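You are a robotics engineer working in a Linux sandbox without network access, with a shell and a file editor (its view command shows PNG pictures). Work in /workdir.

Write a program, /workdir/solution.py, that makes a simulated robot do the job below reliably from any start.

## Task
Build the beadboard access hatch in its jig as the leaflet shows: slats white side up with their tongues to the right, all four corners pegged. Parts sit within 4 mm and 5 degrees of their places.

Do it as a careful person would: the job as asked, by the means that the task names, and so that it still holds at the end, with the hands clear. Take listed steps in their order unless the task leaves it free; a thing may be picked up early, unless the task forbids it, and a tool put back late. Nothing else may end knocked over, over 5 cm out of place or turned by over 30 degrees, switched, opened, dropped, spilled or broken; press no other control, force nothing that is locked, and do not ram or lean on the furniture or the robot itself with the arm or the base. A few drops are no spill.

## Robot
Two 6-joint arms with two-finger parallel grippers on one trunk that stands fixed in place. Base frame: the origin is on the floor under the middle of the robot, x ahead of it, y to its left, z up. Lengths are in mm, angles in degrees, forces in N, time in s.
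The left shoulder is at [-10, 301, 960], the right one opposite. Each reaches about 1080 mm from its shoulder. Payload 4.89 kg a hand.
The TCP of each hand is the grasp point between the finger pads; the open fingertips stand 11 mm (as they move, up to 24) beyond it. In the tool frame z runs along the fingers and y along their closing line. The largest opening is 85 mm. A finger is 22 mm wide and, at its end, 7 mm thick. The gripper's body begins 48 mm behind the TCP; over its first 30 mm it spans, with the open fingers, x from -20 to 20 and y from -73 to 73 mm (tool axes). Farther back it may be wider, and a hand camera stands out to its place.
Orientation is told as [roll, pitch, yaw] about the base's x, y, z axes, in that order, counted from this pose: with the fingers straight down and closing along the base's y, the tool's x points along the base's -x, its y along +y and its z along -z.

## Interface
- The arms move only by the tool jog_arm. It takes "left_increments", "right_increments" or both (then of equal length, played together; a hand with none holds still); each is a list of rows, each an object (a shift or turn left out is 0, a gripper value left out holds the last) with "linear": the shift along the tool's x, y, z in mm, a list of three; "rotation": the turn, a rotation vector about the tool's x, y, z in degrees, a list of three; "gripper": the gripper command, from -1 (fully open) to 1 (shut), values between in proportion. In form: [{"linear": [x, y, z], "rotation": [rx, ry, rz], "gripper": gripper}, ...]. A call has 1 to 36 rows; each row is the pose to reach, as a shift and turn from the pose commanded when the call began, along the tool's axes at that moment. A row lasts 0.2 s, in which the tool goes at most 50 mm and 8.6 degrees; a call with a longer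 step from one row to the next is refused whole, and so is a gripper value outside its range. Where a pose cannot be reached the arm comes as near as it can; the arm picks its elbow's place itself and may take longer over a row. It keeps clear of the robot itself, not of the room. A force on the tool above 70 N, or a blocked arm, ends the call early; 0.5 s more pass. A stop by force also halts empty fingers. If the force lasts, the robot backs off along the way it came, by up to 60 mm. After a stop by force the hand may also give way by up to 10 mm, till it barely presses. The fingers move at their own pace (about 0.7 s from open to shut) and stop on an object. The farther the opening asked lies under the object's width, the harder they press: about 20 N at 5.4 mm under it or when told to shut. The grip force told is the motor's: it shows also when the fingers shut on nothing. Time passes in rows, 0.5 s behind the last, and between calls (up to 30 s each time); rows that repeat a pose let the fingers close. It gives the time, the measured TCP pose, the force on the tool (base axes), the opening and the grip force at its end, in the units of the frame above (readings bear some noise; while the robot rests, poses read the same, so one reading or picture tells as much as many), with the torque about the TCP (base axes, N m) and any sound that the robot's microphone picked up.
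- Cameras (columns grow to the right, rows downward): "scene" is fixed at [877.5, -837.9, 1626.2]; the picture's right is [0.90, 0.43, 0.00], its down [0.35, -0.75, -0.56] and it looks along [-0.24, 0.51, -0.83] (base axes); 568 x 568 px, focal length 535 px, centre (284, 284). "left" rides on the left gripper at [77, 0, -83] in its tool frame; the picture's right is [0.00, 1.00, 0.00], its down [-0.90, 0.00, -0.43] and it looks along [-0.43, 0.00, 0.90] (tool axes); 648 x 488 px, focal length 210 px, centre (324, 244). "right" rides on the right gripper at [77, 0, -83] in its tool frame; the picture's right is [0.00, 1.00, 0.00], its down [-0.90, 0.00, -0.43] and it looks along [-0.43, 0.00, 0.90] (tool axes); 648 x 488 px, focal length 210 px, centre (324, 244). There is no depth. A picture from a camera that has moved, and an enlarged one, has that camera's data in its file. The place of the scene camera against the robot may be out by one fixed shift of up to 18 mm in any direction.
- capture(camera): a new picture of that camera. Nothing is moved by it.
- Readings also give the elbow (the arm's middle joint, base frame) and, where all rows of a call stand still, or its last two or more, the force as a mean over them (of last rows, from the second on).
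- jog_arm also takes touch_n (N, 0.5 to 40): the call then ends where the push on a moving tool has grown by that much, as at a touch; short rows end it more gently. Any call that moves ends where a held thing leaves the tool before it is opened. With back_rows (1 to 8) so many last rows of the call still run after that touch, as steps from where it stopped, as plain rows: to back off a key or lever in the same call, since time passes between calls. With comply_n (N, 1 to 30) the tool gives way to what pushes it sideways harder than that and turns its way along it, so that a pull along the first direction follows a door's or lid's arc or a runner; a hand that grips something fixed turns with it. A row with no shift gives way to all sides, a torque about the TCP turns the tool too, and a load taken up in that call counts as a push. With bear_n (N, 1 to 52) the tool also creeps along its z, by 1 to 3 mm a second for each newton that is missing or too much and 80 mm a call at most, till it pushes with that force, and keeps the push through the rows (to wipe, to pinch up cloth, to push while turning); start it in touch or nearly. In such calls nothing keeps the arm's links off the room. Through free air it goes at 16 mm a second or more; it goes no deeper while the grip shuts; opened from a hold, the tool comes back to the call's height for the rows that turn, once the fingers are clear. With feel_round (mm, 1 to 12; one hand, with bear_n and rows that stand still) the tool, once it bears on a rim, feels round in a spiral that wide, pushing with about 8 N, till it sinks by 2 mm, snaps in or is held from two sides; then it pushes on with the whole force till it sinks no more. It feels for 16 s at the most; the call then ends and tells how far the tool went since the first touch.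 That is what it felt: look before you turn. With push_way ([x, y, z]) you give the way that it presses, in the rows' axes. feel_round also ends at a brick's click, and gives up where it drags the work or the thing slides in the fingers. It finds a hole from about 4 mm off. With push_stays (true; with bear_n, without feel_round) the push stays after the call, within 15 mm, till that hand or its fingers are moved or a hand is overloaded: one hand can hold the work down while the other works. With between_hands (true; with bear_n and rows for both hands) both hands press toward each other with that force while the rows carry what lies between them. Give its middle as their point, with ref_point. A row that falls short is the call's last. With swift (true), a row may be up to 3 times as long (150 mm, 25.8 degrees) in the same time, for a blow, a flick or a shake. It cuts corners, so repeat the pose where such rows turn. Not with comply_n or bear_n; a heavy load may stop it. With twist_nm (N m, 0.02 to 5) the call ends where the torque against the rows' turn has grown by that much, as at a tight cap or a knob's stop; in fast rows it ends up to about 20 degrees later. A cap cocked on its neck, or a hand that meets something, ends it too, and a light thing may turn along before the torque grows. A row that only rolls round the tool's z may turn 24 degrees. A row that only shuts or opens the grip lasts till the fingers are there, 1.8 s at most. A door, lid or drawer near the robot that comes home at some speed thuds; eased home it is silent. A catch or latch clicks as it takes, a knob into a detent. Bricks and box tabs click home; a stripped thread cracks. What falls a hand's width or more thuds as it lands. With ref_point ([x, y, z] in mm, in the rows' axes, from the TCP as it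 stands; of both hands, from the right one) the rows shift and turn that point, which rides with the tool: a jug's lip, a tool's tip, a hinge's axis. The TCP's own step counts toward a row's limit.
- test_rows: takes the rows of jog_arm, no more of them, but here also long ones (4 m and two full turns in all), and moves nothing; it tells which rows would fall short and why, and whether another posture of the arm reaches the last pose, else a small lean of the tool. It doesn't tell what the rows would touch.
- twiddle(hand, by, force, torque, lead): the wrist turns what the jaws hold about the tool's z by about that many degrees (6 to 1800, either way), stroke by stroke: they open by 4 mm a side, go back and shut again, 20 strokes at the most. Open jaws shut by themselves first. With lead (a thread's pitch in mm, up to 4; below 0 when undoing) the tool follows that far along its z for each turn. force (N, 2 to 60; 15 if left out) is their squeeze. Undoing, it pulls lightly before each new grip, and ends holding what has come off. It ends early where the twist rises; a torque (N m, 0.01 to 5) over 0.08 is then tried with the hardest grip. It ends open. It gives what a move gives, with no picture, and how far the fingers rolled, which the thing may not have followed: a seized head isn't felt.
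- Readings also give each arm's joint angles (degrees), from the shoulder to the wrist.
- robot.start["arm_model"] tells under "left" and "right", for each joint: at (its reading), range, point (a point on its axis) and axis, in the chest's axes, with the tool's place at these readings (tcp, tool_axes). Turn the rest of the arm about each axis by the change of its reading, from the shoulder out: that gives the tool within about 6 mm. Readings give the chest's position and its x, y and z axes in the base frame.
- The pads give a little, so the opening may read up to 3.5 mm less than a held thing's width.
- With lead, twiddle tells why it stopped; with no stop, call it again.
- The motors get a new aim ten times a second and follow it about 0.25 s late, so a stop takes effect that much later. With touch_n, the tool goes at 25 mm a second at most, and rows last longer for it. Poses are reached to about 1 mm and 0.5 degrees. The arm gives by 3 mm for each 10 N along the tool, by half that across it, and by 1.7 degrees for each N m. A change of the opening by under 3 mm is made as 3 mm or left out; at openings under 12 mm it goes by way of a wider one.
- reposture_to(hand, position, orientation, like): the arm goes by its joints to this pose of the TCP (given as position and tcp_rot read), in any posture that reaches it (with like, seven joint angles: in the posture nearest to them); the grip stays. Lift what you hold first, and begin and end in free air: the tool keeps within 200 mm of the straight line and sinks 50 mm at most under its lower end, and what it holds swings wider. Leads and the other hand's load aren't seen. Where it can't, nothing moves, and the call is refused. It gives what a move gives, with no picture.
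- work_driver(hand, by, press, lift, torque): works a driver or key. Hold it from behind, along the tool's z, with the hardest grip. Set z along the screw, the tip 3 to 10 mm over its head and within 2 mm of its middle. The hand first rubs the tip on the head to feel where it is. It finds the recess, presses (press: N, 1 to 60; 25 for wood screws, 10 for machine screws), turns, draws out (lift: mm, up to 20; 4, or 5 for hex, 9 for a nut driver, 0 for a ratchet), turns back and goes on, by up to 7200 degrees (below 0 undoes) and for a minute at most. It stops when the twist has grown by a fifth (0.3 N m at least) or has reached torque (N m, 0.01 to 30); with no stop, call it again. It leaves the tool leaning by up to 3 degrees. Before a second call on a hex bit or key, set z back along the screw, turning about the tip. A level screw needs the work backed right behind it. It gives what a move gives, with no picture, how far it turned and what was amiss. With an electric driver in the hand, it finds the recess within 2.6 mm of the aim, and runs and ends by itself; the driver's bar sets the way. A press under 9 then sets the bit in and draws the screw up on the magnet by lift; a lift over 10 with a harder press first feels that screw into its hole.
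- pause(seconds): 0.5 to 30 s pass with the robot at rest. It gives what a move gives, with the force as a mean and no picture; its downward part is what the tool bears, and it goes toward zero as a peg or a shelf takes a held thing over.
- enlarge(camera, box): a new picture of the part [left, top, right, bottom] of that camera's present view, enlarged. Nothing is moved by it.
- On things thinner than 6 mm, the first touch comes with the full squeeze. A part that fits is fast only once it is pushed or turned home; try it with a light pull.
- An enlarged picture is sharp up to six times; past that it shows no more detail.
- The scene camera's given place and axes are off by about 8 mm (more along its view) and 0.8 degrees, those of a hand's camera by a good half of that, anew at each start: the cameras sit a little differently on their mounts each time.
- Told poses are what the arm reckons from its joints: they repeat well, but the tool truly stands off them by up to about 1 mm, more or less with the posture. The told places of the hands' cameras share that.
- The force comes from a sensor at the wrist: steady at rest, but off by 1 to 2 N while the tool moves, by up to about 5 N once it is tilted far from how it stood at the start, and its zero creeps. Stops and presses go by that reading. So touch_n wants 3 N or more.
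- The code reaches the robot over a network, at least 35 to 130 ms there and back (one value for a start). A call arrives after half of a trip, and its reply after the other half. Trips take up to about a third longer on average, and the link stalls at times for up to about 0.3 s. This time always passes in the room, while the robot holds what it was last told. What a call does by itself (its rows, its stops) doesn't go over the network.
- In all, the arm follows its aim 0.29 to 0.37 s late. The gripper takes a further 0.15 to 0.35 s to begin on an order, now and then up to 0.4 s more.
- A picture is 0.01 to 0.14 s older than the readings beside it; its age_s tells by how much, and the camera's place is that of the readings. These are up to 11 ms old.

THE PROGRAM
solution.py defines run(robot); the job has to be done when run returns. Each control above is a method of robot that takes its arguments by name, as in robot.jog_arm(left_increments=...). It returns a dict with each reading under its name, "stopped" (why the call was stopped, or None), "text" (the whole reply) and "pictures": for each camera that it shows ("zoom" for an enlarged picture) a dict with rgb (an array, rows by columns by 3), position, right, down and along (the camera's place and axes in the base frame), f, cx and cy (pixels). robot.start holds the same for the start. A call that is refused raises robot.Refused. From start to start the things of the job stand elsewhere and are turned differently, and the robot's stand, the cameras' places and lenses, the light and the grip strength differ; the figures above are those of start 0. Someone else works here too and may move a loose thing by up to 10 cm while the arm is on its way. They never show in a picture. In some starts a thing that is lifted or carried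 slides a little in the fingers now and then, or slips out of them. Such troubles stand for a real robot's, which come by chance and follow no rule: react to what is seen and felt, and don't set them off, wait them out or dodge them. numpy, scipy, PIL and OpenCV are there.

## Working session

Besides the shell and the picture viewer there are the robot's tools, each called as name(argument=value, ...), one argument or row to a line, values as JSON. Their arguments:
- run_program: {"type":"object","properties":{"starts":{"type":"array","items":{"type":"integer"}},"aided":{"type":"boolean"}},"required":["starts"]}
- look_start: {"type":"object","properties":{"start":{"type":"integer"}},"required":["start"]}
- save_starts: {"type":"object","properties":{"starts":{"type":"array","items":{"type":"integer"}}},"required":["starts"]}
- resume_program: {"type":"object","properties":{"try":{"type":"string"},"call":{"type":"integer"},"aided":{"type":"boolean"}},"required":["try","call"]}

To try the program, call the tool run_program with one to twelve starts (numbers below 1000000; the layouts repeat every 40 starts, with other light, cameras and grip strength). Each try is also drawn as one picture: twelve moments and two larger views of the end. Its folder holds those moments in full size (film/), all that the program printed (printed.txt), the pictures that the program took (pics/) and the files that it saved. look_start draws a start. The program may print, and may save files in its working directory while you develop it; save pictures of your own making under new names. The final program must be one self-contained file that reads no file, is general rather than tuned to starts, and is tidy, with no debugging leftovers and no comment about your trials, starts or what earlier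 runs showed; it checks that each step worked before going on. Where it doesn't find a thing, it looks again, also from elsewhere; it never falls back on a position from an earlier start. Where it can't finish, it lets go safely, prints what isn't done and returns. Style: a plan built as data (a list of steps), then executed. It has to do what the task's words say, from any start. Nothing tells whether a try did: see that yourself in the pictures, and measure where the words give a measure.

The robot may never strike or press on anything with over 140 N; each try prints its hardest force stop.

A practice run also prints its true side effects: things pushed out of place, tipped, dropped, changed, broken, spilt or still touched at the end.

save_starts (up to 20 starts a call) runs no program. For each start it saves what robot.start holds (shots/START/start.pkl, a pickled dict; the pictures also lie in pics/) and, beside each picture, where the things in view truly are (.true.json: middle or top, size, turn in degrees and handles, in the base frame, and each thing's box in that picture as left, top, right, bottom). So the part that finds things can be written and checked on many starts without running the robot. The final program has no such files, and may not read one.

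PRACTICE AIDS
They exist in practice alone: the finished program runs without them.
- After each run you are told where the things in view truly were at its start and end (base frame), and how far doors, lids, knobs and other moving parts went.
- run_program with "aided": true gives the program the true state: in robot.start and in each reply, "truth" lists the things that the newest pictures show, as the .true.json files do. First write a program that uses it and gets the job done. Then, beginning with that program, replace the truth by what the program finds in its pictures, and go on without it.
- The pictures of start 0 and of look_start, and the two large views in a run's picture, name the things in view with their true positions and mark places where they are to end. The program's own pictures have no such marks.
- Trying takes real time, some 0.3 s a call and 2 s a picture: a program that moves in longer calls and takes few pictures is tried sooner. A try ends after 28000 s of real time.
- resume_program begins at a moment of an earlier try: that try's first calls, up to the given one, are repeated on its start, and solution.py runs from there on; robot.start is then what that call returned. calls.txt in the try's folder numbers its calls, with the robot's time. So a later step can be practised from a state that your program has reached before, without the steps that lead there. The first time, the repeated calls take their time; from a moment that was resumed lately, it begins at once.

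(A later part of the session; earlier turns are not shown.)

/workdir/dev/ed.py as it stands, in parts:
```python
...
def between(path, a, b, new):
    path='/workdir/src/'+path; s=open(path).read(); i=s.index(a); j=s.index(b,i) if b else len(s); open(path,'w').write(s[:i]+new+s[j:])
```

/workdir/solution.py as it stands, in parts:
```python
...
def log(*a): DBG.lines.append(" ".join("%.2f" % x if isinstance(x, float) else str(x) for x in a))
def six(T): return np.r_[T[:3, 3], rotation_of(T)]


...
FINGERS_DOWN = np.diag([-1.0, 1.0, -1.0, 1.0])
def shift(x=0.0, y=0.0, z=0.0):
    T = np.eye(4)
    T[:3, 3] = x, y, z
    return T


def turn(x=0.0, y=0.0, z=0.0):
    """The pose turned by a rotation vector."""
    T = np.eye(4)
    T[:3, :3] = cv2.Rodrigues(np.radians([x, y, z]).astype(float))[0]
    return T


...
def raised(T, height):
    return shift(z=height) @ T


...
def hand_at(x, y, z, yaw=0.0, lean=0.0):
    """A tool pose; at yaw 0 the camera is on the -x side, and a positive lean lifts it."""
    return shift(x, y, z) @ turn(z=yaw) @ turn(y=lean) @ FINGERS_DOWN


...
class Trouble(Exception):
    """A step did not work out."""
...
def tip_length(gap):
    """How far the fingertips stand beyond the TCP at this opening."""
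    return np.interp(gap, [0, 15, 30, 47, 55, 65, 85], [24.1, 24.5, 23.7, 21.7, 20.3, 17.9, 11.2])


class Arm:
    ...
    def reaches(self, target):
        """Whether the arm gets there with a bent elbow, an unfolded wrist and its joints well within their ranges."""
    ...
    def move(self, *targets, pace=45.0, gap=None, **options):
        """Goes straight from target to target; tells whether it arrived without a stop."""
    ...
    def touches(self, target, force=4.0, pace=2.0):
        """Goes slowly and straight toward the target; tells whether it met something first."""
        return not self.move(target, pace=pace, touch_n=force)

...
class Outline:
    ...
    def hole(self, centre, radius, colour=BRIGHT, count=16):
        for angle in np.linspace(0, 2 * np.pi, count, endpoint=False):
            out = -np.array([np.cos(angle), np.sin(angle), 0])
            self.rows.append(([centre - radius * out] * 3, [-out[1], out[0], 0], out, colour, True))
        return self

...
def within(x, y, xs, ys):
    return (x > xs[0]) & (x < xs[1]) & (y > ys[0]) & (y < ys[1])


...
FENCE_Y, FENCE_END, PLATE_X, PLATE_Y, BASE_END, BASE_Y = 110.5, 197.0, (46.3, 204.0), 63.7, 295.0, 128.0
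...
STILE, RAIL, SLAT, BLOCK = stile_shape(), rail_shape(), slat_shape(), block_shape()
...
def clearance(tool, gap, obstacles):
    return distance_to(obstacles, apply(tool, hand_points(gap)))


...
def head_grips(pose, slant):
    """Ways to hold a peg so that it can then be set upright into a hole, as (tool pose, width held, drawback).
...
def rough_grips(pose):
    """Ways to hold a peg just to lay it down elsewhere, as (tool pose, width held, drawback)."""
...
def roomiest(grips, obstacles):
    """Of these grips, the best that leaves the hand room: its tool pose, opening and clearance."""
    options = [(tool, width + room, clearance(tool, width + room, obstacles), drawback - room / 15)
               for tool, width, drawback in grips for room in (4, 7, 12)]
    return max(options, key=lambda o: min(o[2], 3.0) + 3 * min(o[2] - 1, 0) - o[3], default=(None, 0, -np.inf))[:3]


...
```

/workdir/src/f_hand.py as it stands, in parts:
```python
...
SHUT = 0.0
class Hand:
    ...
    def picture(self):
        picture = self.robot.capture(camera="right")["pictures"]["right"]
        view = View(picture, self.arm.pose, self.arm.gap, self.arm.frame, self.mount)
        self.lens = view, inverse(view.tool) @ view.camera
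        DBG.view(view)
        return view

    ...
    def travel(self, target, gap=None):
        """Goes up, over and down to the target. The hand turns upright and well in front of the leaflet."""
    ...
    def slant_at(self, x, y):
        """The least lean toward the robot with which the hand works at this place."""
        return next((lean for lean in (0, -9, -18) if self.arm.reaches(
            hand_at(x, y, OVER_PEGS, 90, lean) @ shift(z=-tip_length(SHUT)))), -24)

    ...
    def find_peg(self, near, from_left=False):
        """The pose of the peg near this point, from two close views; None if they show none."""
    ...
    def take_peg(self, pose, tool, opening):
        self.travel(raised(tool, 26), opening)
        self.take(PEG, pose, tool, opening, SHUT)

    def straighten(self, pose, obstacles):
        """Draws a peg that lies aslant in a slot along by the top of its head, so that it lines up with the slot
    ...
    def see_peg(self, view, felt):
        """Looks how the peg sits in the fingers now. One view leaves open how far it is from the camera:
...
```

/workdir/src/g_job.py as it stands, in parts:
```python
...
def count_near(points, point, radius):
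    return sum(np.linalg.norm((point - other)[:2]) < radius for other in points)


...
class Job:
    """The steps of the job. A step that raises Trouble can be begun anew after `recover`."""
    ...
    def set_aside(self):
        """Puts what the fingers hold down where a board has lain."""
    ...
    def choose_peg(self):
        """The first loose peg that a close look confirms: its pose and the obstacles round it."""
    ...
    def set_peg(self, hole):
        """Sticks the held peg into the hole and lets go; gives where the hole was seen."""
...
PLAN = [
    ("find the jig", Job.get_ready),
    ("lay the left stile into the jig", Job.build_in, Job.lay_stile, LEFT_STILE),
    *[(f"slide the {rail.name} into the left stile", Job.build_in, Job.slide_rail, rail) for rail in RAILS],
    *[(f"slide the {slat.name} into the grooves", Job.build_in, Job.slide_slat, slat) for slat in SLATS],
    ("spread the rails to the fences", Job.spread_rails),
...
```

run_program(
  starts=[17,27,57,67,107,97],
  aided=true,
)

```text
start 17: the program ran to its end; ended at 191 s after 99 calls; force stops 0; side effects: none; picture: runs/031_start17/film.png
truly, at the start (base frame, mm): grooved stile middle [462.0, 38.0, 752.0], turned 49.0 degrees; tenoned rail middle [557.0, 150.0, 752.0], turned -46.0 degrees; grooved stile middle [499.0, 117.0, 752.0], turned 44.0 degrees; tenoned rail middle [648.0, 226.0, 752.0], turned -32.0 degrees; beadboard slat middle [912.0, -396.0, 755.0], turned 45.0 degrees; button peg middle [631.0, -141.0, 762.0], turned -45.0 degrees; beadboard slat middle [967.0, -341.0, 755.0], turned 45.0 degrees; button peg middle [660.0, -123.0, 746.0], turned 13.0 degrees; beadboard slat middle [1021.0, -287.0, 755.0], turned 45.0 degrees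; button peg middle [747.0, -223.0, 757.0], turned -89.0 degrees; beadboard slat middle [1076.0, -233.0, 755.0], turned 45.0 degrees; button peg middle [849.0, -249.0, 757.0], turned -93.0 degrees
truly, at the end (base frame, mm): grooved stile middle [462.0, 39.0, 752.0], turned 49.0 degrees; tenoned rail middle [557.0, 150.0, 752.0], turned -46.0 degrees; grooved stile middle [499.0, 117.0, 752.0], turned 44.0 degrees; tenoned rail middle [648.0, 226.0, 752.0], turned -32.0 degrees; beadboard slat middle [912.0, -396.0, 755.0], turned 45.0 degrees; button peg middle [631.0, -141.0, 762.0], turned -45.0 degrees; beadboard slat middle [967.0, -341.0, 755.0], turned 45.0 degrees; button peg middle [442.0, -28.0, 746.0], turned -65.0 degrees; beadboard slat middle [1021.0, -287.0, 755.0], turned 45.0 degrees; button peg middle [747.0, -223.0, 757.0], turned -89.0 degrees; beadboard slat middle [1076.0, -233.0, 755.0], turned 45.0 degrees; button peg middle [849.0, -249.0, 757.0], turned -93.0 degrees
Trouble with 'peg the test': there is no room to put the peg down
Trouble with freeing the hand: there is no room to put the peg down
Trouble with freeing the hand: there is no room to put the peg down
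Trouble with 'peg the test': the fingers did not get down round the peg

start 27: the program ran to its end; ended at 195 s after 104 calls; force stops 0; side effects: none; picture: runs/031_start27/film.png
truly, at the start (base frame, mm): grooved stile middle [448.0, 65.0, 752.0], turned 41.0 degrees; tenoned rail middle [557.0, 158.0, 752.0], turned 143.0 degrees; grooved stile middle [516.0, 92.0, 752.0], turned 45.0 degrees; tenoned rail middle [679.0, 239.0, 752.0], turned 125.0 degrees; beadboard slat middle [912.0, -396.0, 755.0], turned 45.0 degrees; button peg middle [592.0, -77.0, 757.0], turned -84.0 degrees; beadboard slat middle [967.0, -341.0, 755.0], turned 45.0 degrees; button peg middle [726.0, -189.0, 746.0], turned -179.0 degrees; beadboard slat middle [1021.0, -287.0, 755.0], turned 45.0 degrees; button peg middle [726.0, -254.0, 757.0], turned -29.0 degrees; beadboard slat middle [1076.0, -232.0, 755.0], turned 45.0 degrees; button peg middle [849.0, -248.0, 757.0], turned 154.0 degrees; leaflet middle [940.0, 221.0, 873.0], turned -48.0 degrees
truly, at the end (base frame, mm): grooved stile middle [449.0, 66.0, 752.0], turned 42.0 degrees; tenoned rail middle [557.0, 158.0, 752.0], turned 143.0 degrees; grooved stile middle [516.0, 92.0, 752.0], turned 45.0 degrees; tenoned rail middle [679.0, 239.0, 752.0], turned 125.0 degrees; beadboard slat middle [912.0, -396.0, 755.0], turned 45.0 degrees; button peg middle [592.0, -77.0, 757.0], turned -84.0 degrees; beadboard slat middle [967.0, -341.0, 755.0], turned 45.0 degrees; button peg middle [380.0, 41.0, 746.0], turned 145.0 degrees; beadboard slat middle [1021.0, -287.0, 755.0], turned 45.0 degrees; button peg middle [726.0, -254.0, 757.0], turned -29.0 degrees; beadboard slat middle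 [1076.0, -232.0, 755.0], turned 45.0 degrees; button peg middle [849.0, -248.0, 757.0], turned 154.0 degrees
Trouble with 'peg the test': there is no room to put the peg down
Trouble with freeing the hand: there is no room to put the peg down
Trouble with freeing the hand: there is no room to put the peg down

start 57: the program ran to its end; ended at 183 s after 102 calls; force stops 0; side effects: bp peg2 on the floor; picture: runs/031_start57/film.png
truly, at the start (base frame, mm): grooved stile middle [462.0, 38.0, 752.0], turned 49.0 degrees; tenoned rail middle [557.0, 150.0, 752.0], turned -46.0 degrees; grooved stile middle [499.0, 117.0, 752.0], turned 44.0 degrees; tenoned rail middle [648.0, 226.0, 752.0], turned -32.0 degrees; beadboard slat middle [912.0, -396.0, 755.0], turned 45.0 degrees; button peg middle [631.0, -141.0, 762.0], turned -45.0 degrees; beadboard slat middle [967.0, -341.0, 755.0], turned 45.0 degrees; button peg middle [661.0, -123.0, 746.0], turned 13.0 degrees; beadboard slat middle [1021.0, -287.0, 755.0], turned 45.0 degrees; button peg middle [747.0, -223.0, 757.0], turned -89.0 degrees; beadboard slat middle [1076.0, -232.0, 755.0], turned 45.0 degrees; button peg middle [849.0, -248.0, 757.0], turned -93.0 degrees; leaflet middle [956.0, 190.0, 873.0], turned -40.0 degrees
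truly, at the end (base frame, mm): grooved stile middle [463.0, 39.0, 752.0], turned 49.0 degrees; tenoned rail middle [557.0, 150.0, 752.0], turned -46.0 degrees; grooved stile middle [499.0, 117.0, 752.0], turned 44.0 degrees; tenoned rail middle [648.0, 226.0, 752.0], turned -32.0 degrees; beadboard slat middle [912.0, -396.0, 755.0], turned 45.0 degrees; button peg middle [631.0, -141.0, 762.0], turned -45.0 degrees; beadboard slat middle [967.0, -341.0, 755.0], turned 45.0 degrees; button peg middle [207.0, 123.0, 6.0], turned -96.0 degrees; beadboard slat middle [1021.0, -287.0, 755.0], turned 45.0 degrees; button peg middle [747.0, -224.0, 757.0], turned -89.0 degrees; beadboard slat middle [1076.0, -232.0, 755.0], turned 45.0 degrees; button peg middle [849.0, -248.0, 757.0], turned -93.0 degrees
Trouble with 'peg the test': there is no room to put the peg down
Trouble with freeing the hand: there is no room to put the peg down
Trouble with freeing the hand: there is no room to put the peg down

start 67: the program ran to its end; ended at 298 s after 181 calls; force stops 0; side effects: none; picture: runs/031_start67/film.png
truly, at the start (base frame, mm): grooved stile middle [448.0, 65.0, 752.0], turned 41.0 degrees; tenoned rail middle [557.0, 158.0, 752.0], turned 143.0 degrees; grooved stile middle [516.0, 92.0, 752.0], turned 45.0 degrees; tenoned rail middle [679.0, 239.0, 752.0], turned 125.0 degrees; beadboard slat middle [912.0, -396.0, 755.0], turned 45.0 degrees; button peg middle [592.0, -77.0, 757.0], turned -84.0 degrees; beadboard slat middle [967.0, -341.0, 755.0], turned 45.0 degrees; button peg middle [726.0, -189.0, 746.0], turned -179.0 degrees; beadboard slat middle [1021.0, -287.0, 755.0], turned 45.0 degrees; button peg middle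 [726.0, -254.0, 757.0], turned -29.0 degrees; beadboard slat middle [1076.0, -232.0, 755.0], turned 45.0 degrees; button peg middle [849.0, -248.0, 757.0], turned 154.0 degrees; leaflet middle [940.0, 221.0, 873.0], turned -48.0 degrees
truly, at the end (base frame, mm): grooved stile middle [449.0, 65.0, 752.0], turned 42.0 degrees; tenoned rail middle [557.0, 158.0, 752.0], turned 143.0 degrees; grooved stile middle [516.0, 92.0, 752.0], turned 45.0 degrees; tenoned rail middle [679.0, 239.0, 752.0], turned 125.0 degrees; beadboard slat middle [912.0, -396.0, 755.0], turned 45.0 degrees; button peg middle [592.0, -77.0, 757.0], turned -84.0 degrees; beadboard slat middle [967.0, -341.0, 755.0], turned 45.0 degrees; button peg middle [172.0, -14.0, 52.0], turned -160.0 degrees; beadboard slat middle [1021.0, -287.0, 755.0], turned 45.0 degrees; button peg middle [726.0, -254.0, 757.0], turned -29.0 degrees; beadboard slat middle [1076.0, -232.0, 755.0], turned 45.0 degrees; button peg middle [849.0, -248.0, 757.0], turned 154.0 degrees
Trouble with 'peg the test': there is no room to put the peg down
Trouble with freeing the hand: there is no room to put the peg down
Trouble with freeing the hand: there is no room to put the peg down
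Trouble with 'peg the test': no loose peg was found
Trouble with 'peg the test': no loose peg was found
Trouble with 'peg the test': no loose peg was found
Trouble with 'peg the test': no loose peg was found
Trouble with 'peg the test': no loose peg was found
Trouble with 'peg the test': no loose peg was found
Trouble with 'peg the test': no loose peg was found
Not done: peg the test

start 107: the program ran to its end; ended at 112 s after 57 calls; force stops 0; side effects: none; picture: runs/031_start107/film.png
truly, at the start (base frame, mm): grooved stile middle [448.0, 65.0, 752.0], turned 41.0 degrees; tenoned rail middle [557.0, 158.0, 752.0], turned 143.0 degrees; grooved stile middle [516.0, 92.0, 752.0], turned 45.0 degrees; tenoned rail middle [679.0, 239.0, 752.0], turned 125.0 degrees; beadboard slat middle [912.0, -396.0, 755.0], turned 45.0 degrees; button peg middle [592.0, -77.0, 757.0], turned -84.0 degrees; beadboard slat middle [967.0, -341.0, 755.0], turned 45.0 degrees; button peg middle [726.0, -190.0, 746.0], turned -179.0 degrees; beadboard slat middle [1021.0, -287.0, 755.0], turned 45.0 degrees; button peg middle [726.0, -254.0, 757.0], turned -29.0 degrees; beadboard slat middle [1076.0, -233.0, 755.0], turned 45.0 degrees; button peg middle [849.0, -248.0, 757.0], turned 154.0 degrees
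truly, at the end (base frame, mm): grooved stile middle [448.0, 65.0, 752.0], turned 41.0 degrees; tenoned rail middle [557.0, 158.0, 752.0], turned 143.0 degrees; grooved stile middle [516.0, 92.0, 752.0], turned 45.0 degrees; tenoned rail middle [679.0, 239.0, 752.0], turned 125.0 degrees; beadboard slat middle [912.0, -396.0, 755.0], turned 45.0 degrees; button peg middle [592.0, -77.0, 757.0], turned -84.0 degrees; beadboard slat middle [967.0, -341.0, 755.0], turned 45.0 degrees; button peg middle [766.0, -231.0, 746.0], turned 153.0 degrees; beadboard slat middle [1021.0, -287.0, 755.0], turned 45.0 degrees; button peg middle [726.0, -254.0, 757.0], turned -29.0 degrees; beadboard slat middle [1076.0, -233.0, 755.0], turned 45.0 degrees; button peg middle [849.0, -248.0, 757.0], turned 154.0 degrees

start 97: the program ran to its end; ended at 208 s after 118 calls; force stops 1, the hardest at 70 N; side effects: none; picture: runs/031_start97/film.png
truly, at the start (base frame, mm): grooved stile middle [462.0, 38.0, 752.0], turned 49.0 degrees; tenoned rail middle [557.0, 150.0, 752.0], turned -46.0 degrees; grooved stile middle [499.0, 117.0, 752.0], turned 44.0 degrees; tenoned rail middle [648.0, 226.0, 752.0], turned -32.0 degrees; beadboard slat middle [912.0, -396.0, 755.0], turned 45.0 degrees; button peg middle [631.0, -141.0, 762.0], turned -45.0 degrees; beadboard slat middle [967.0, -341.0, 755.0], turned 45.0 degrees; button peg middle [660.0, -123.0, 746.0], turned 13.0 degrees; beadboard slat middle [1021.0, -287.0, 755.0], turned 45.0 degrees; button peg middle [747.0, -223.0, 757.0], turned -89.0 degrees; beadboard slat middle [1076.0, -233.0, 755.0], turned 45.0 degrees; button peg middle [849.0, -249.0, 757.0], turned -93.0 degrees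; leaflet middle [956.0, 190.0, 873.0], turned -40.0 degrees
truly, at the end (base frame, mm): grooved stile middle [463.0, 40.0, 752.0], turned 49.0 degrees; tenoned rail middle [557.0, 150.0, 752.0], turned -46.0 degrees; grooved stile middle [499.0, 117.0, 752.0], turned 44.0 degrees; tenoned rail middle [648.0, 226.0, 752.0], turned -32.0 degrees; beadboard slat middle [912.0, -396.0, 755.0], turned 45.0 degrees; button peg middle [631.0, -141.0, 762.0], turned -45.0 degrees; beadboard slat middle [967.0, -341.0, 755.0], turned 45.0 degrees; button peg middle [456.0, -57.0, 745.0], turned -20.0 degrees; beadboard slat middle [1021.0, -287.0, 755.0], turned 45.0 degrees; button peg middle [747.0, -223.0, 757.0], turned -89.0 degrees; beadboard slat middle [1076.0, -233.0, 755.0], turned 45.0 degrees; button peg middle [849.0, -249.0, 757.0], turned -93.0 degrees
Trouble with 'peg the test': the fingers did not get the peg
Trouble with 'peg the test': there is no room to put the peg down
Trouble with freeing the hand: there is no room to put the peg down
Trouble with freeing the hand: there is no room to put the peg down
```

```bash
cd /workdir; for s in 17 27 57 67 107 97; do echo == $s; sed -n '/== peg/,$p' runs/031_start$s/log.txt | grep -v -E "\[pic|pegs|grip plan" | cut -c1-160 | head -22; done
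```

```text
== 17
== peg the test
  peg read [  84.91 -144.61   -5.12] axis [ 0.81 -0.56  0.15] overlap 0.92
  rough plan 3.90 45.15 [  78.03 -144.61   13.82    0.      0.     90.  ]
  straightened True 5.31 [  60.91 -144.61   25.09] [ 0.55 -0.09  0.24] [-0.5  -0.35  0.  ]
  peg read [ 105.64 -143.43   -5.44] axis [ 0.85 -0.5   0.18] overlap 0.91
  rough plan 3.98 45.87 [  98.41 -143.43   13.82    0.      0.     90.  ]
  straightened True 5.43 [  81.64 -144.43   25.17] [ 0.75 -0.05  0.25] [-0.14 -0.28 -0.3 ]
  peg read [ 126.74 -143.5    -5.97] axis [ 0.86 -0.48  0.18] overlap 0.90
  rough plan 3.99 46.08 [ 119.38 -143.5    13.8     0.      0.     90.  ]
  straightened True 5.50 [ 102.74 -144.5    25.18] [ 0.31 -0.17  0.35] [-0.5  -0.35 -0.5 ]
  peg read [ 147.26 -142.86   -5.15] axis [ 0.88 -0.45  0.17] overlap 0.90
  rough plan 3.86 46.39 [ 139.72 -142.86   13.74    0.      0.     90.  ]
  grip 14.30 28.80 [ 0.23 -0.73 -0.14] [-0.31 -0.05 -0.28  0.1   0.1  -0.05]
  put down [-180.   -185.     -0.17] 18.72
  put down [-250.   -185.     -0.17] 18.62
  put down [-110.   -185.     -0.17] 18.52
  TROUBLE there is no room to put the peg down [-116.01 -180.     36.32] 14.30
  put down [-180.   -185.     -0.17] 18.62
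  put down [-250.   -185.     -0.17] 18.72
  put down [-110.   -185.     -0.17] 18.52
  put down [-180.   -185.     -0.17] 18.42
  put down [-250.   -185.     -0.17] 18.62
== 27
== peg the test
  peg read [ 180.01 -146.16   -5.89] axis [ 0.78 -0.61  0.12] overlap 0.90
  rough plan 2.65 42.84 [ 174.26 -146.16   14.02    0.      0.     90.  ]
  straightened True 4.68 [ 156.01 -144.16   25.02] [-0.41 -0.17  0.09] [-0.57 -0.42  0.5 ]
  peg read [ 200.87 -145.82   -5.87] axis [ 0.8  -0.58  0.12] overlap 0.89
  rough plan 3.06 43.37 [ 194.88 -145.82   13.95    0.      0.     90.  ]
  straightened True 4.82 [ 176.87 -143.82   25.02] [-6.5   0.12  1.29] [-0.14 -0.42  3.1 ]
  peg read [ 213.52 -147.78   -5.34] axis [ 0.77 -0.62  0.15] overlap 0.88
  rough plan 3.92 44.28 [ 207.05 -143.78   13.94    0.      0.     90.  ]
  straightened True 4.78 [ 189.52 -143.78   25.11] [ 0.02 -0.14  1.  ] [-0.35  0.07  2.3 ]
  peg read [ 220.72 -157.45   -6.46] axis [ 0.43 -0.9   0.12] overlap 0.90
  rough plan 3.26 40.76 [ 217.29 -152.13   14.2     0.      0.     72.  ]
  grip 14.70 31.00 [2.88 2.27 0.36] [-1.28 -0.45 -0.8   0.1  -0.4   0.32]
  put down [-180.   -185.     -1.03] 19.70
  put down [-250.   -185.     -1.03] 19.30
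  put down [-110.   -185.     -1.03] 19.20
  TROUBLE there is no room to put the peg down [-112.97 -178.53   37.21] 14.40
  put down [-180.   -185.     -1.03] 19.20
  put down [-250.   -185.     -1.03] 18.10
  put down [-110.   -185.     -1.03] 19.10
  put down [-180.   -185.     -1.03] 18.60
  put down [-250.   -185.     -1.03] 18.10
== 57
== peg the test
  peg read [  86.73 -144.81   -4.7 ] axis [ 0.81 -0.56  0.16] overlap 0.91
  rough plan 3.44 45.19 [  79.84 -144.81   13.83    0.      0.     90.  ]
  straightened True 4.44 [  62.73 -143.81   25.11] [-0.59  0.55  0.78] [-2.4  -0.15  3.6 ]
  peg read [ 102.51 -148.64   -4.72] axis [ 0.76 -0.63  0.11] overlap 0.88
  rough plan 3.61 44.11 [  96.11 -144.64   13.85    0.      0.     90.  ]
  straightened True 4.61 [  78.51 -143.64   24.99] [0.04 0.7  1.79] [-1.84  1.13  4.5 ]
  peg read [ 119.1  -148.83   -5.2 ] axis [ 0.68 -0.73  0.11] overlap 0.87
  rough plan 3.43 40.68 [ 114.21 -144.83   14.16    0.      0.     90.  ]
  straightened True 4.43 [  95.1  -143.83   24.99] [-12.8    0.68   1.5 ] [-0.71 -0.85  2.4 ]
  peg read [ 125.75 -149.27   -4.23] axis [ 0.69 -0.71  0.1 ] overlap 0.85
  rough plan 2.98 41.00 [ 120.74 -145.27   14.12    0.      0.     90.  ]
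  grip 24.10 23.30 [-0.24 -2.6   0.57] [ 1.83  0.03  0.63 -0.2   0.3  -0.82]
  put down [-180.   -185.     -1.84] 32.81
  put down [-250.   -185.     -1.84] 32.41
  put down [-110.   -185.     -1.84] 32.01
  TROUBLE there is no room to put the peg down [-114.41 -181.54   47.79] 16.60
  put down [-180.   -185.     -1.84] 31.61
  put down [-250.   -185.     -1.84] 31.51
  put down [-110.   -185.     -1.84] 31.31
  put down [-180.   -185.     -1.84] 31.21
  put down [-250.   -185.     -1.84] 30.91
== 67
== peg the test
  peg read [ 178.85 -146.5    -4.73] axis [ 0.78 -0.61  0.15] overlap 0.89
  rough plan 3.06 42.82 [ 173.12 -146.5    14.11    0.      0.     90.  ]
  straightened True 5.07 [ 154.85 -144.5    25.1 ] [0.16 0.14 0.62] [-2.61  0.23  3.1 ]
  peg read [ 198.08 -148.41   -5.62] axis [ 0.71 -0.69  0.16] overlap 0.88
  rough plan 3.95 42.80 [ 192.23 -144.41   14.14    0.      0.     90.  ]
  straightened True 5.17 [ 174.08 -144.41   25.14] [-0.69  0.08  0.59] [-2.54  0.44  3.9 ]
  peg read [ 215.65 -148.93   -5.58] axis [ 0.7  -0.7   0.14] overlap 0.91
  rough plan 3.67 43.26 [ 209.79 -148.     14.04    0.      0.     81.  ]
  straightened True 4.93 [ 191.65 -143.93   25.09] [0.34 0.68 1.74] [-2.04  1.36  5.1 ]
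  peg read [ 232.11 -151.04   -5.58] axis [ 0.68 -0.72  0.15] overlap 0.91
  rough plan 2.96 42.85 [ 226.44 -150.14   14.12    0.      0.     81.  ]
  grip 14.70 36.10 [-0.34  0.33  0.31] [-0.57 -0.16 -0.21 -0.1   0.1   0.17]
  put down [-180.   -185.     -0.66] 18.79
  put down [-250.   -185.     -0.66] 18.69
  put down [-110.   -185.     -0.66] 18.59
  TROUBLE there is no room to put the peg down [-114.71 -182.     36.22] 14.40
  put down [-180.   -185.     -0.66] 18.69
  put down [-250.   -185.     -0.66] 18.69
  put down [-110.   -185.     -0.66] 18.59
  put down [-180.   -185.     -0.66] 18.59
  put down [-250.   -185.     -0.66] 18.59
== 107
== peg the test
  peg read [ 179.9  -146.44   -4.78] axis [ 0.78 -0.61  0.12] overlap 0.90
  rough plan 3.44 44.50 [ 173.32 -142.44   13.83    0.      0.     90.  ]
  straightened True 4.44 [ 155.9  -143.44   25.02] [-0.1  -0.14  0.16] [-1.13 -0.14  2.5 ]
  peg read [ 200.34 -146.53   -3.62] axis [ 0.78 -0.61  0.16] overlap 0.89
  rough plan 3.53 44.45 [ 193.79 -142.53   14.29    0.      0.     90.  ]
  straightened True 4.53 [ 176.34 -143.53   25.48] [-0.32  0.79  1.41] [-1.63  1.2   3.  ]
  peg read [ 216.65 -147.56   -4.85] axis [ 0.79 -0.59  0.15] overlap 0.91
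  rough plan 3.93 44.75 [ 209.96 -143.56   13.9     0.      0.     90.  ]
  straightened True 4.56 [ 192.65 -143.56   25.12] [ 0.06 -0.48  0.46] [-0.99 -0.28  0.2 ]
  peg read [ 237.9  -147.05   -4.86] axis [ 0.83 -0.54  0.14] overlap 0.91
  grip 14.70 37.80 [-3.84  4.78 -4.35] [ 0.17  0.33 -0.14  0.05  0.1   0.18]
== 97
== peg the test
  peg read [  86.93 -145.28   -4.61] axis [ 0.82 -0.56  0.12] overlap 0.91
  rough plan 2.48 45.27 [  80.   -145.28   13.75    0.      0.     90.  ]
  straightened True 4.28 [  62.93 -143.28   25.04] [ 0.44 -0.04  0.09] [-0.07 -0.35 -0.1 ]
  peg read [ 107.91 -144.37   -4.38] axis [ 0.83 -0.53  0.16] overlap 0.90
  rough plan 3.46 45.58 [ 100.81 -144.37   13.82    0.      0.     90.  ]
  straightened True 4.37 [  83.91 -143.37   25.14] [0.19 0.16 0.38] [-0.28 -0.    0.5 ]
  peg read [ 128.12 -144.17   -3.26] axis [ 0.86 -0.5   0.14] overlap 0.89
  rough plan 3.73 46.02 [ 120.79 -144.17   14.46    0.      0.     90.  ]
  straightened True 4.17 [ 104.12 -143.17   25.84] [-0.01  0.35  0.79] [-1.98  0.42  3.2 ]
  peg read [ 146.12 -144.79   -4.16] axis [ 0.84 -0.52  0.16] overlap 0.91
  rough plan 3.18 45.71 [ 138.95 -144.79   13.8     0.      0.     90.  ]
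  STOP stopped in row 1 (right hand): the force on the tool passed its limit at 70 N (the readings are from after the stop); the commanded pose is now the measu
  grip 25.00 29.80 [-0.46 -1.35  1.48] [ 3.13  0.96  1.07 -0.2   0.5  -0.51]
  TROUBLE the fingers did not get the peg [ 138.49 -146.29   38.02] 46.00
  peg read [ 142.73 -146.56   -5.11] axis [ 0.77 -0.63  0.12] overlap 0.91
  rough plan 3.56 44.20 [ 136.29 -142.56   13.85    0.      0.     90.  ]
  straightened True 4.44 [ 118.73 -143.56   25.01] [-0.13  0.98  1.51] [-2.27  1.27  3.6 ]
  peg read [ 160.95 -146.32   -3.84] axis [ 0.77 -0.62  0.16] overlap 0.90
  rough plan 3.32 44.13 [ 154.54 -142.32   14.11    0.      0.     90.  ]
  straightened True 4.32 [ 136.95 -143.32   25.26] [0.18 0.21 1.46] [-1.7   1.69  3.1 ]
  peg read [ 176.54 -149.64   -4.84] axis [ 0.7  -0.7   0.13] overlap 0.86
```

```bash
cd /workdir/dev; cat > e_tmp.py <<'EOF'
from ed import *
between('f_hand.py','    def straighten(','    def see_peg(','''    def draw_peg(self, pose, end, obstacles):
        """Draws a lying peg along x by the rim of its head, till that is at `end`; gives about where it is then."""
        arm, (x, y, z), along = self.arm, pose[:3, 3], np.sign(pose[0, 2])
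        behind = (hand_at(x - 24 * along, y + aside, z + 3.8 + tip_length(SHUT), 90) for aside in range(-7, 8))
        start = max(behind, key=lambda tool: clearance(tool, SHUT, obstacles))
        self.travel(raised(start, 26), SHUT)
        if not arm.touches(start, 4.0, 3.0):
            arm.touches(shift(end - x + 13 * along) @ start, 7.0, 4.0)
        log("  drawn out", start[:3, 3], arm.pose[:3, 3], end, arm.force, bool(arm.stopped))
        near = np.array([arm.pose[0, 3] + 11 * along, y, z])
        arm.move(raised(shift(-3 * along) @ arm.aim, 26))
        return near

''')
between('g_job.py','    def fetch_peg(','    def set_peg(','''    def way_out(self, pose):
        """For a peg that lies aslant between the block and the jig, where a grip could wedge it, the x at which
        it is out of that slot; for any other, None."""
        for _, block in self.blocks:
            x, y = block[:2, 3]
            if within(*pose[:2, 3], (x - 100, x + 100), (y + 15, -BASE_Y)) and pose[2, 2] < 0.4 and abs(pose[1, 2]) > 0.2:
                return x + 118 * np.sign(pose[0, 2])
        return None

    def fetch_peg(self, hole):
        """Takes a peg for this hole by its head; one that lies awkwardly or was missed twice is first moved elsewhere."""
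        hand = self.hand
        pose, obstacles = self.choose_peg()
        for moves in range(5):
            tool, opening, room = roomiest(head_grips(pose, hand.slant_at(*hole[:2])), obstacles)
            log("  grip plan", room, opening, tool is not None and six(tool @ FINGERS_DOWN))
            if room > 0.8 and self.arm.reaches(tool) and count_near(self.tried, pose[:3, 3], 20) < 3:
                return hand.take_peg(pose, tool, opening)
            if moves < 3 and self.way_out(pose) is not None:
                near = hand.draw_peg(pose, self.way_out(pose), obstacles)
            else:
                hand.take_peg(pose, *roomiest(rough_grips(pose), obstacles)[:2])
                self.set_aside()
                near = self.left_at[:3, 3]
            pose = hand.find_peg(near)
            if pose is None:
                raise Trouble("the peg is not where it was moved to")
        raise Trouble("the peg cannot be gripped by its head")

''')
EOF
python3 e_tmp.py; cd ..; cat > dev/only_pegs.py <<'EOF'


def only_pegs(job):
    job.vacated = [(STILE, shift(250) @ turn(z=90))]
    plain = Job.loose_pegs
    job.loose_pegs = lambda: (o for o in plain(job) if job.setbacks or 50 < o[0][0] < 205 and -158 < o[0][1] < -130)
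    job.fetch_peg(np.array([32, 91.5, 24.0]))
    job.hand.picture()


PLAN[1:] = [("peg the test", only_pegs)]
EOF
dev/build.sh; cat dev/only_pegs.py >> solution.py
```

```text
1864 lines
```

run_program(
  starts=[17,27,57,67,107,147],
  aided=true,
)

```text
start 17: the program ran to its end; ended at 586 s after 340 calls; force stops 0; side effects: none; picture: runs/032_start17/film.png
truly, at the start (base frame, mm): grooved stile middle [462.0, 38.0, 752.0], turned 49.0 degrees; tenoned rail middle [557.0, 150.0, 752.0], turned -46.0 degrees; grooved stile middle [499.0, 117.0, 752.0], turned 44.0 degrees; tenoned rail middle [648.0, 226.0, 752.0], turned -32.0 degrees; beadboard slat middle [912.0, -396.0, 755.0], turned 45.0 degrees; button peg middle [631.0, -141.0, 762.0], turned -45.0 degrees; beadboard slat middle [967.0, -341.0, 755.0], turned 45.0 degrees; button peg middle [660.0, -123.0, 746.0], turned 13.0 degrees; beadboard slat middle [1021.0, -287.0, 755.0], turned 45.0 degrees; button peg middle [747.0, -223.0, 757.0], turned -89.0 degrees; beadboard slat middle [1076.0, -233.0, 755.0], turned 45.0 degrees; button peg middle [849.0, -249.0, 757.0], turned -93.0 degrees
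truly, at the end (base frame, mm): grooved stile middle [462.0, 38.0, 752.0], turned 49.0 degrees; tenoned rail middle [557.0, 150.0, 752.0], turned -46.0 degrees; grooved stile middle [499.0, 117.0, 752.0], turned 44.0 degrees; tenoned rail middle [648.0, 226.0, 752.0], turned -32.0 degrees; beadboard slat middle [912.0, -396.0, 755.0], turned 45.0 degrees; button peg middle [630.0, -141.0, 762.0], turned -45.0 degrees; beadboard slat middle [967.0, -341.0, 755.0], turned 45.0 degrees; button peg middle [900.0, -176.0, 758.0], turned -161.0 degrees; beadboard slat middle [1021.0, -287.0, 755.0], turned 45.0 degrees; button peg middle [836.0, -186.0, 758.0], turned -87.0 degrees; beadboard slat middle [1076.0, -233.0, 755.0], turned 45.0 degrees; button peg middle [849.0, -249.0, 757.0], turned -93.0 degrees
Trouble with 'peg the test': the fingers did not get down round the peg
Trouble with 'peg the test': the peg cannot be gripped by its head
Trouble with 'peg the test': the peg cannot be gripped by its head
Trouble with 'peg the test': the fingers did not get down round the peg
Trouble with 'peg the test': the peg cannot be gripped by its head
Trouble with 'peg the test': the peg cannot be gripped by its head

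start 27: the program ran to its end; ended at 102 s after 53 calls; force stops 0; side effects: none; picture: runs/032_start27/film.png
truly, at the start (base frame, mm): grooved stile middle [448.0, 65.0, 752.0], turned 41.0 degrees; tenoned rail middle [557.0, 158.0, 752.0], turned 143.0 degrees; grooved stile middle [516.0, 92.0, 752.0], turned 45.0 degrees; tenoned rail middle [679.0, 239.0, 752.0], turned 125.0 degrees; beadboard slat middle [912.0, -396.0, 755.0], turned 45.0 degrees; button peg middle [592.0, -77.0, 757.0], turned -84.0 degrees; beadboard slat middle [967.0, -341.0, 755.0], turned 45.0 degrees; button peg middle [726.0, -189.0, 746.0], turned -179.0 degrees; beadboard slat middle [1021.0, -287.0, 755.0], turned 45.0 degrees; button peg middle [726.0, -254.0, 757.0], turned -29.0 degrees; beadboard slat middle [1076.0, -232.0, 755.0], turned 45.0 degrees; button peg middle [849.0, -248.0, 757.0], turned 154.0 degrees; leaflet middle [940.0, 221.0, 873.0], turned -48.0 degrees
truly, at the end (base frame, mm): grooved stile middle [448.0, 65.0, 752.0], turned 41.0 degrees; tenoned rail middle [557.0, 158.0, 752.0], turned 143.0 degrees; grooved stile middle [516.0, 92.0, 752.0], turned 45.0 degrees; tenoned rail middle [679.0, 239.0, 752.0], turned 125.0 degrees; beadboard slat middle [912.0, -396.0, 755.0], turned 45.0 degrees; button peg middle [592.0, -77.0, 757.0], turned -84.0 degrees; beadboard slat middle [967.0, -341.0, 755.0], turned 45.0 degrees; button peg middle [834.0, -185.0, 758.0], turned 23.0 degrees; beadboard slat middle [1021.0, -287.0, 755.0], turned 45.0 degrees; button peg middle [726.0, -254.0, 757.0], turned -29.0 degrees; beadboard slat middle [1076.0, -232.0, 755.0], turned 45.0 degrees; button peg middle [849.0, -248.0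, 757.0], turned 154.0 degrees; finished sample shelf middle [1245.0, -155.0, 792.0], turned 135.0 degrees

start 57: the program ran to its end; ended at 93 s after 53 calls; force stops 0; side effects: none; picture: runs/032_start57/film.png
truly, at the start (base frame, mm): grooved stile middle [462.0, 38.0, 752.0], turned 49.0 degrees; tenoned rail middle [557.0, 150.0, 752.0], turned -46.0 degrees; grooved stile middle [499.0, 117.0, 752.0], turned 44.0 degrees; tenoned rail middle [648.0, 226.0, 752.0], turned -32.0 degrees; beadboard slat middle [912.0, -396.0, 755.0], turned 45.0 degrees; button peg middle [631.0, -141.0, 762.0], turned -45.0 degrees; beadboard slat middle [967.0, -341.0, 755.0], turned 45.0 degrees; button peg middle [661.0, -123.0, 746.0], turned 13.0 degrees; beadboard slat middle [1021.0, -287.0, 755.0], turned 45.0 degrees; button peg middle [747.0, -223.0, 757.0], turned -89.0 degrees; beadboard slat middle [1076.0, -232.0, 755.0], turned 45.0 degrees; button peg middle [849.0, -248.0, 757.0], turned -93.0 degrees; leaflet middle [956.0, 190.0, 873.0], turned -40.0 degrees
truly, at the end (base frame, mm): grooved stile middle [462.0, 38.0, 752.0], turned 49.0 degrees; tenoned rail middle [557.0, 150.0, 752.0], turned -46.0 degrees; grooved stile middle [499.0, 117.0, 752.0], turned 44.0 degrees; tenoned rail middle [648.0, 226.0, 752.0], turned -32.0 degrees; beadboard slat middle [912.0, -396.0, 755.0], turned 45.0 degrees; button peg middle [631.0, -141.0, 762.0], turned -45.0 degrees; beadboard slat middle [967.0, -341.0, 755.0], turned 45.0 degrees; button peg middle [769.0, -229.0, 746.0], turned 39.0 degrees; beadboard slat middle [1021.0, -287.0, 755.0], turned 45.0 degrees; button peg middle [758.0, -240.0, 746.0], turned -97.0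 degrees; beadboard slat middle [1076.0, -232.0, 755.0], turned 45.0 degrees; button peg middle [849.0, -248.0, 757.0], turned -93.0 degrees
Trouble with 'peg the test': the peg is not where it was moved to

start 67: the program ran to its end; ended at 149 s after 77 calls; force stops 0; side effects: none; picture: runs/032_start67/film.png
truly, at the start (base frame, mm): grooved stile middle [448.0, 65.0, 752.0], turned 41.0 degrees; tenoned rail middle [557.0, 158.0, 752.0], turned 143.0 degrees; grooved stile middle [516.0, 92.0, 752.0], turned 45.0 degrees; tenoned rail middle [679.0, 239.0, 752.0], turned 125.0 degrees; beadboard slat middle [912.0, -396.0, 755.0], turned 45.0 degrees; button peg middle [592.0, -77.0, 757.0], turned -84.0 degrees; beadboard slat middle [967.0, -341.0, 755.0], turned 45.0 degrees; button peg middle [726.0, -189.0, 746.0], turned -179.0 degrees; beadboard slat middle [1021.0, -287.0, 755.0], turned 45.0 degrees; button peg middle [726.0, -254.0, 757.0], turned -29.0 degrees; beadboard slat middle [1076.0, -232.0, 755.0], turned 45.0 degrees; button peg middle [849.0, -248.0, 757.0], turned 154.0 degrees; leaflet middle [940.0, 221.0, 873.0], turned -48.0 degrees
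truly, at the end (base frame, mm): grooved stile middle [448.0, 65.0, 752.0], turned 41.0 degrees; tenoned rail middle [557.0, 158.0, 752.0], turned 143.0 degrees; grooved stile middle [516.0, 92.0, 752.0], turned 45.0 degrees; tenoned rail middle [679.0, 239.0, 752.0], turned 125.0 degrees; beadboard slat middle [912.0, -396.0, 755.0], turned 45.0 degrees; button peg middle [592.0, -77.0, 757.0], turned -84.0 degrees; beadboard slat middle [967.0, -341.0, 755.0], turned 45.0 degrees; button peg middle [833.0, -185.0, 758.0], turned 153.0 degrees; beadboard slat middle [1021.0, -287.0, 755.0], turned 45.0 degrees; button peg middle [726.0, -254.0, 757.0], turned -29.0 degrees; beadboard slat middle [1076.0, -232.0, 755.0], turned 45.0 degrees; button peg middle [849.0, -248.0, 757.0], turned 154.0 degrees; finished sample shelf middle [1245.0, -155.0, 792.0], turned 135.0 degrees

start 107: the program ran to its end; ended at 101 s after 56 calls; force stops 0; side effects: none; picture: runs/032_start107/film.png
truly, at the start (base frame, mm): grooved stile middle [448.0, 65.0, 752.0], turned 41.0 degrees; tenoned rail middle [557.0, 158.0, 752.0], turned 143.0 degrees; grooved stile middle [516.0, 92.0, 752.0], turned 45.0 degrees; tenoned rail middle [679.0, 239.0, 752.0], turned 125.0 degrees; beadboard slat middle [912.0, -396.0, 755.0], turned 45.0 degrees; button peg middle [592.0, -77.0, 757.0], turned -84.0 degrees; beadboard slat middle [967.0, -341.0, 755.0], turned 45.0 degrees; button peg middle [726.0, -190.0, 746.0], turned -179.0 degrees; beadboard slat middle [1021.0, -287.0, 755.0], turned 45.0 degrees; button peg middle [726.0, -254.0, 757.0], turned -29.0 degrees; beadboard slat middle [1076.0, -233.0, 755.0], turned 45.0 degrees; button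 peg middle [849.0, -248.0, 757.0], turned 154.0 degrees
truly, at the end (base frame, mm): grooved stile middle [448.0, 65.0, 752.0], turned 41.0 degrees; tenoned rail middle [557.0, 158.0, 752.0], turned 143.0 degrees; grooved stile middle [516.0, 92.0, 752.0], turned 45.0 degrees; tenoned rail middle [679.0, 239.0, 752.0], turned 125.0 degrees; beadboard slat middle [912.0, -396.0, 755.0], turned 45.0 degrees; button peg middle [592.0, -77.0, 757.0], turned -84.0 degrees; beadboard slat middle [967.0, -341.0, 755.0], turned 45.0 degrees; button peg middle [772.0, -228.0, 746.0], turned -174.0 degrees; beadboard slat middle [1021.0, -287.0, 755.0], turned 45.0 degrees; button peg middle [726.0, -254.0, 757.0], turned -29.0 degrees; beadboard slat middle [1076.0, -233.0, 755.0], turned 45.0 degrees; button peg middle [849.0, -248.0, 757.0], turned 154.0 degrees
Trouble with 'peg the test': there is no room to put the peg down
Trouble with freeing the hand: there is no room to put the peg down
Trouble with freeing the hand: there is no room to put the peg down

start 147: the program ran to its end; ended at 113 s after 61 calls; force stops 0; side effects: none; picture: runs/032_start147/film.png
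truly, at the start (base frame, mm): grooved stile middle [448.0, 65.0, 752.0], turned 41.0 degrees; tenoned rail middle [557.0, 158.0, 752.0], turned 143.0 degrees; grooved stile middle [516.0, 92.0, 752.0], turned 45.0 degrees; tenoned rail middle [679.0, 239.0, 752.0], turned 125.0 degrees; beadboard slat middle [912.0, -396.0, 755.0], turned 45.0 degrees; button peg middle [592.0, -77.0, 757.0], turned -84.0 degrees; beadboard slat middle [967.0, -341.0, 755.0], turned 45.0 degrees; button peg middle [726.0, -190.0, 746.0], turned -179.0 degrees; beadboard slat middle [1021.0, -287.0, 755.0], turned 45.0 degrees; button peg middle [726.0, -254.0, 757.0], turned -29.0 degrees; beadboard slat middle [1076.0, -233.0, 755.0], turned 45.0 degrees; button peg middle [849.0, -248.0, 757.0], turned 154.0 degrees; leaflet middle [940.0, 221.0, 873.0], turned -48.0 degrees
truly, at the end (base frame, mm): grooved stile middle [448.0, 65.0, 752.0], turned 41.0 degrees; tenoned rail middle [557.0, 158.0, 752.0], turned 143.0 degrees; grooved stile middle [516.0, 92.0, 752.0], turned 45.0 degrees; tenoned rail middle [679.0, 239.0, 752.0], turned 125.0 degrees; beadboard slat middle [912.0, -396.0, 755.0], turned 45.0 degrees; button peg middle [592.0, -77.0, 757.0], turned -84.0 degrees; beadboard slat middle [967.0, -341.0, 755.0], turned 45.0 degrees; button peg middle [833.0, -185.0, 758.0], turned 152.0 degrees; beadboard slat middle [1021.0, -287.0, 755.0], turned 45.0 degrees; button peg middle [726.0, -254.0, 757.0], turned -29.0 degrees; beadboard slat middle [1076.0, -233.0, 755.0], turned 45.0 degrees; button peg middle [849.0, -248.0, 757.0], turned 154.0 degrees; finished sample shelf middle [1245.0, -156.0, 792.0], turned 135.0 degrees
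```

```bash
cd /workdir; for s in 17 27 57 67 107 147; do echo == $s; sed -n '/== peg/,$p' runs/032_start$s/log.txt | grep -v -E "\[pic|pegs" | cut -c1-160 | head -18; done
```

```text
== 17
== peg the test
  peg read [  85.48 -144.8    -4.91] axis [ 0.81 -0.56  0.15] overlap 0.92
  grip plan -6.35 19 [  96.49 -152.35   12.08   14.42   46.51  -32.39]
  drawn out [  61.48 -144.8    23.92] [ 231.8  -144.53   23.72] 243.40 [ 0.21 -0.21  0.4 ] False
  peg read [ 239.07 -136.51   -3.35] axis [0.97 0.01 0.22] overlap 0.84
  grip plan -8.32 19 [ 251.1  -136.45   13.21   -0.1    36.      0.3 ]
  met 11.19 stopped in row 8 (right hand): the force on the tool changed by as much as was asked; the commanded pose now lies on the row's line, as far along as
  TROUBLE the fingers did not get down round the peg [ 229.99 -139.15   25.42] 47.50
  peg read [ 156.1  -103.3    -2.01] axis [-0.91 -0.13 -0.41] overlap 0.34
  peg read [ 168.91 -103.22    3.29] axis [ 0.59 -0.02  0.81] overlap 0.37
  peg read [ 239.52 -155.3    -4.55] axis [ 0.99 -0.01  0.15] overlap 0.81
  grip plan -6.67 27 [ 256.35 -155.48    8.25    0.29   54.     -0.56]
  grip 34.30 28.50 [ 0.42 -0.48  0.78] [-0.13  0.56  0.18 -0.   -0.1  -0.05]
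  put down [250.  -70.   11.3] -3.79
  peg read [249.67 -69.42   6.5 ] axis [ 0.5  -0.86  0.13] overlap 0.91
  grip plan 0.65 27 [256.39 -80.88  23.57  28.    48.9  -54.96]
  grip 14.70 28.80 [ 0.23 -0.13 -0.26] [ 0.02 -0.53 -0.34  0.2   0.1   0.25]
  put down [250.     0.    10.88] -4.78
== 27
== peg the test
  peg read [ 179.22 -146.31   -5.5 ] axis [ 0.78 -0.61  0.15] overlap 0.89
  grip plan -6.47 22 [ 189.71 -154.56   12.07   15.99   46.17  -35.91]
  drawn out [ 155.22 -144.31   23.91] [ 233.21 -144.33   24.03] 244.55 [-0.   -0.28  0.1 ] False
  peg read [ 241.38 -140.94   -5.83] axis [0.99 0.01 0.14] overlap 0.89
  grip plan -5.61 22 [ 250.63 -140.82   15.22   -0.27   42.      0.7 ]
  grip 34.90 30.80 [ 0.06 -0.46  0.3 ] [-0.19 -0.5   0.06  0.    0.    0.19]
  put down [250.   -70.    10.97] -1.80
  peg read [249.64 -70.03   6.77] axis [ 0.49 -0.86  0.14] overlap 0.94
  grip plan 0.93 27 [256.19 -81.6   23.85  28.43  48.74 -55.8 ]
  grip 14.70 30.80 [ 0.48  1.65 -1.64] [-0.33 -0.27  0.27 -0.15 -0.1   0.11]
== 57
== peg the test
  peg read [  86.51 -145.27   -3.74] axis [ 0.82 -0.56  0.12] overlap 0.91
  grip plan -7.17 27 [  94.14 -150.48   15.49   12.58   40.71  -32.78]
  drawn out [  62.51 -142.27   24.16] [ 231.65 -141.71   23.96] 243.14 [-0.56 -0.43  0.1 ] False
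  peg read [ 238.67 -147.26   -3.98] axis [0.95 0.27 0.18] overlap 0.41
  TROUBLE the peg is not where it was moved to [ 242.54 -145.22   65.56] 60.30
  peg read [ 238.93 -147.68   -4.92] axis [0.95 0.26 0.15] overlap 0.41
  peg read [  71.27 -173.72   19.66] axis [-0.04 -0.16  0.99] overlap 0.93
  grip plan 6.30 27 [  71.27 -173.72   35.16    0.      0.     90.  ]
  grip 14.80 23.70 [-0.7  -0.73  0.25] [-0.05  0.22 -0.2   0.    0.   -0.  ]
== 67
== peg the test
  peg read [ 180.21 -146.35   -5.05] axis [ 0.78 -0.61  0.09] overlap 0.89
  grip plan -6.58 19 [ 189.98 -153.97   12.46   14.9    43.31  -35.97]
  drawn out [ 156.21 -143.35   23.73] [ 233.41 -142.78   24.  ] 244.41 [-0.57  0.42  0.3 ] False
  peg read [ 241.3  -144.36   -4.94] axis [0.99 0.   0.15] overlap 0.90
  grip plan -4.84 19 [ 252.79 -144.36   13.25   -0.01   42.      0.02]
  grip 34.40 35.70 [-0.82  0.5   1.15] [-0.1  -0.13 -0.49  0.1  -0.1  -0.27]
  put down [250.   -70.    11.16] -3.38
  peg read [250.34 -69.82   6.55] axis [ 0.5  -0.86  0.13] overlap 0.95
  grip plan 0.70 27 [257.   -81.33  23.62  28.16  48.84 -55.26]
  grip 14.70 35.70 [-0.21  0.61  0.98] [-0.35 -0.58  0.13  0.3   0.1   0.13]
  put down [250.     0.    11.14] -4.49
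  peg read [250.48   1.17   6.  ] axis [ 0.44 -0.89  0.11] overlap 0.96
  grip plan 0.14 27 [256.36 -10.72  23.06  29.91  48.17 -58.7 ]
  grip 14.70 35.80 [-0.46  0.26  1.12] [ 0.07 -0.64 -0.    0.1  -0.   -0.27]
  put down [250.   -70.    10.81] -4.91
  peg read [250.86 -69.72   7.88] axis [ 0.51 -0.85  0.16] overlap 0.94
  grip plan 2.04 27 [256.7  -79.45  26.18  24.66  43.59 -55.39]
== 107
== peg the test
  peg read [ 179.69 -146.27   -4.47] axis [ 0.78 -0.61  0.12] overlap 0.90
  grip plan -6.68 19 [ 189.47 -153.91   12.56   14.91   43.3   -36.  ]
  drawn out [ 155.69 -143.27   23.81] [ 232.03 -143.41   23.94] 242.83 [-0.64 -0.07  0.2 ] False
  peg read [ 240.2  -135.61   -2.74] axis [ 0.98 -0.    0.2 ] overlap 0.89
  grip plan -8.45 27 [ 247.36 -135.61   17.32    0.01   36.     -0.04]
  grip 34.30 37.20 [-0.65 -0.24  0.56] [ 0.02 -0.28  0.01 -0.    0.1   0.17]
  TROUBLE there is no room to put the peg down [ 231.89 -142.84   45.14] 34.30
  peg read [ 217.97 -187.     15.21] axis [0.   0.02 1.  ] overlap 0.93
  grip plan 4.21 27 [ 217.97 -187.     30.71    0.      0.    150.  ]
  grip 14.70 37.90 [-0.41  0.31  0.34] [-0.14  0.03 -0.12  0.1  -0.1  -0.23]
== 147
== peg the test
  peg read [ 179.95 -146.2    -4.63] axis [ 0.78 -0.61  0.11] overlap 0.90
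  grip plan -6.65 19 [ 189.7  -153.87   12.53   14.99   43.29  -36.18]
  drawn out [ 155.95 -143.2    23.78] [ 208.98 -142.81   23.89] 243.54 [ 0.28  0.85 -0.1 ] True
  peg read [ 222.11 -147.21   -4.71] axis [ 0.85 -0.5   0.16] overlap 0.87
  grip plan -1.16 19 [ 231.87 -153.     14.32   12.84   46.82  -28.84]
  drawn out [ 198.11 -143.21   23.92] [ 232.95 -142.99   23.39] 243.54 [-0.07  0.78 -0.1 ] False
  peg read [ 241.67 -144.     -4.87] axis [ 0.95 -0.27  0.15] overlap 0.87
  grip plan -2.86 19 [ 254.05 -147.51   11.92    5.4    38.75  -15.24]
  grip 34.90 43.40 [-0.09  0.43  0.46] [-0.37 -0.38 -0.38  0.1  -0.1   0.04]
  put down [250.   -70.    11.64] -3.73
  peg read [249.89 -70.2    6.72] axis [ 0.5  -0.86  0.1 ] overlap 0.93
  grip plan 0.85 27 [256.6  -81.63  23.77  28.    48.9  -54.96]
  grip 14.70 44.20 [-0.52 -0.37 -0.3 ] [ 0.16 -0.14  0.36  0.08  0.1   0.09]
```

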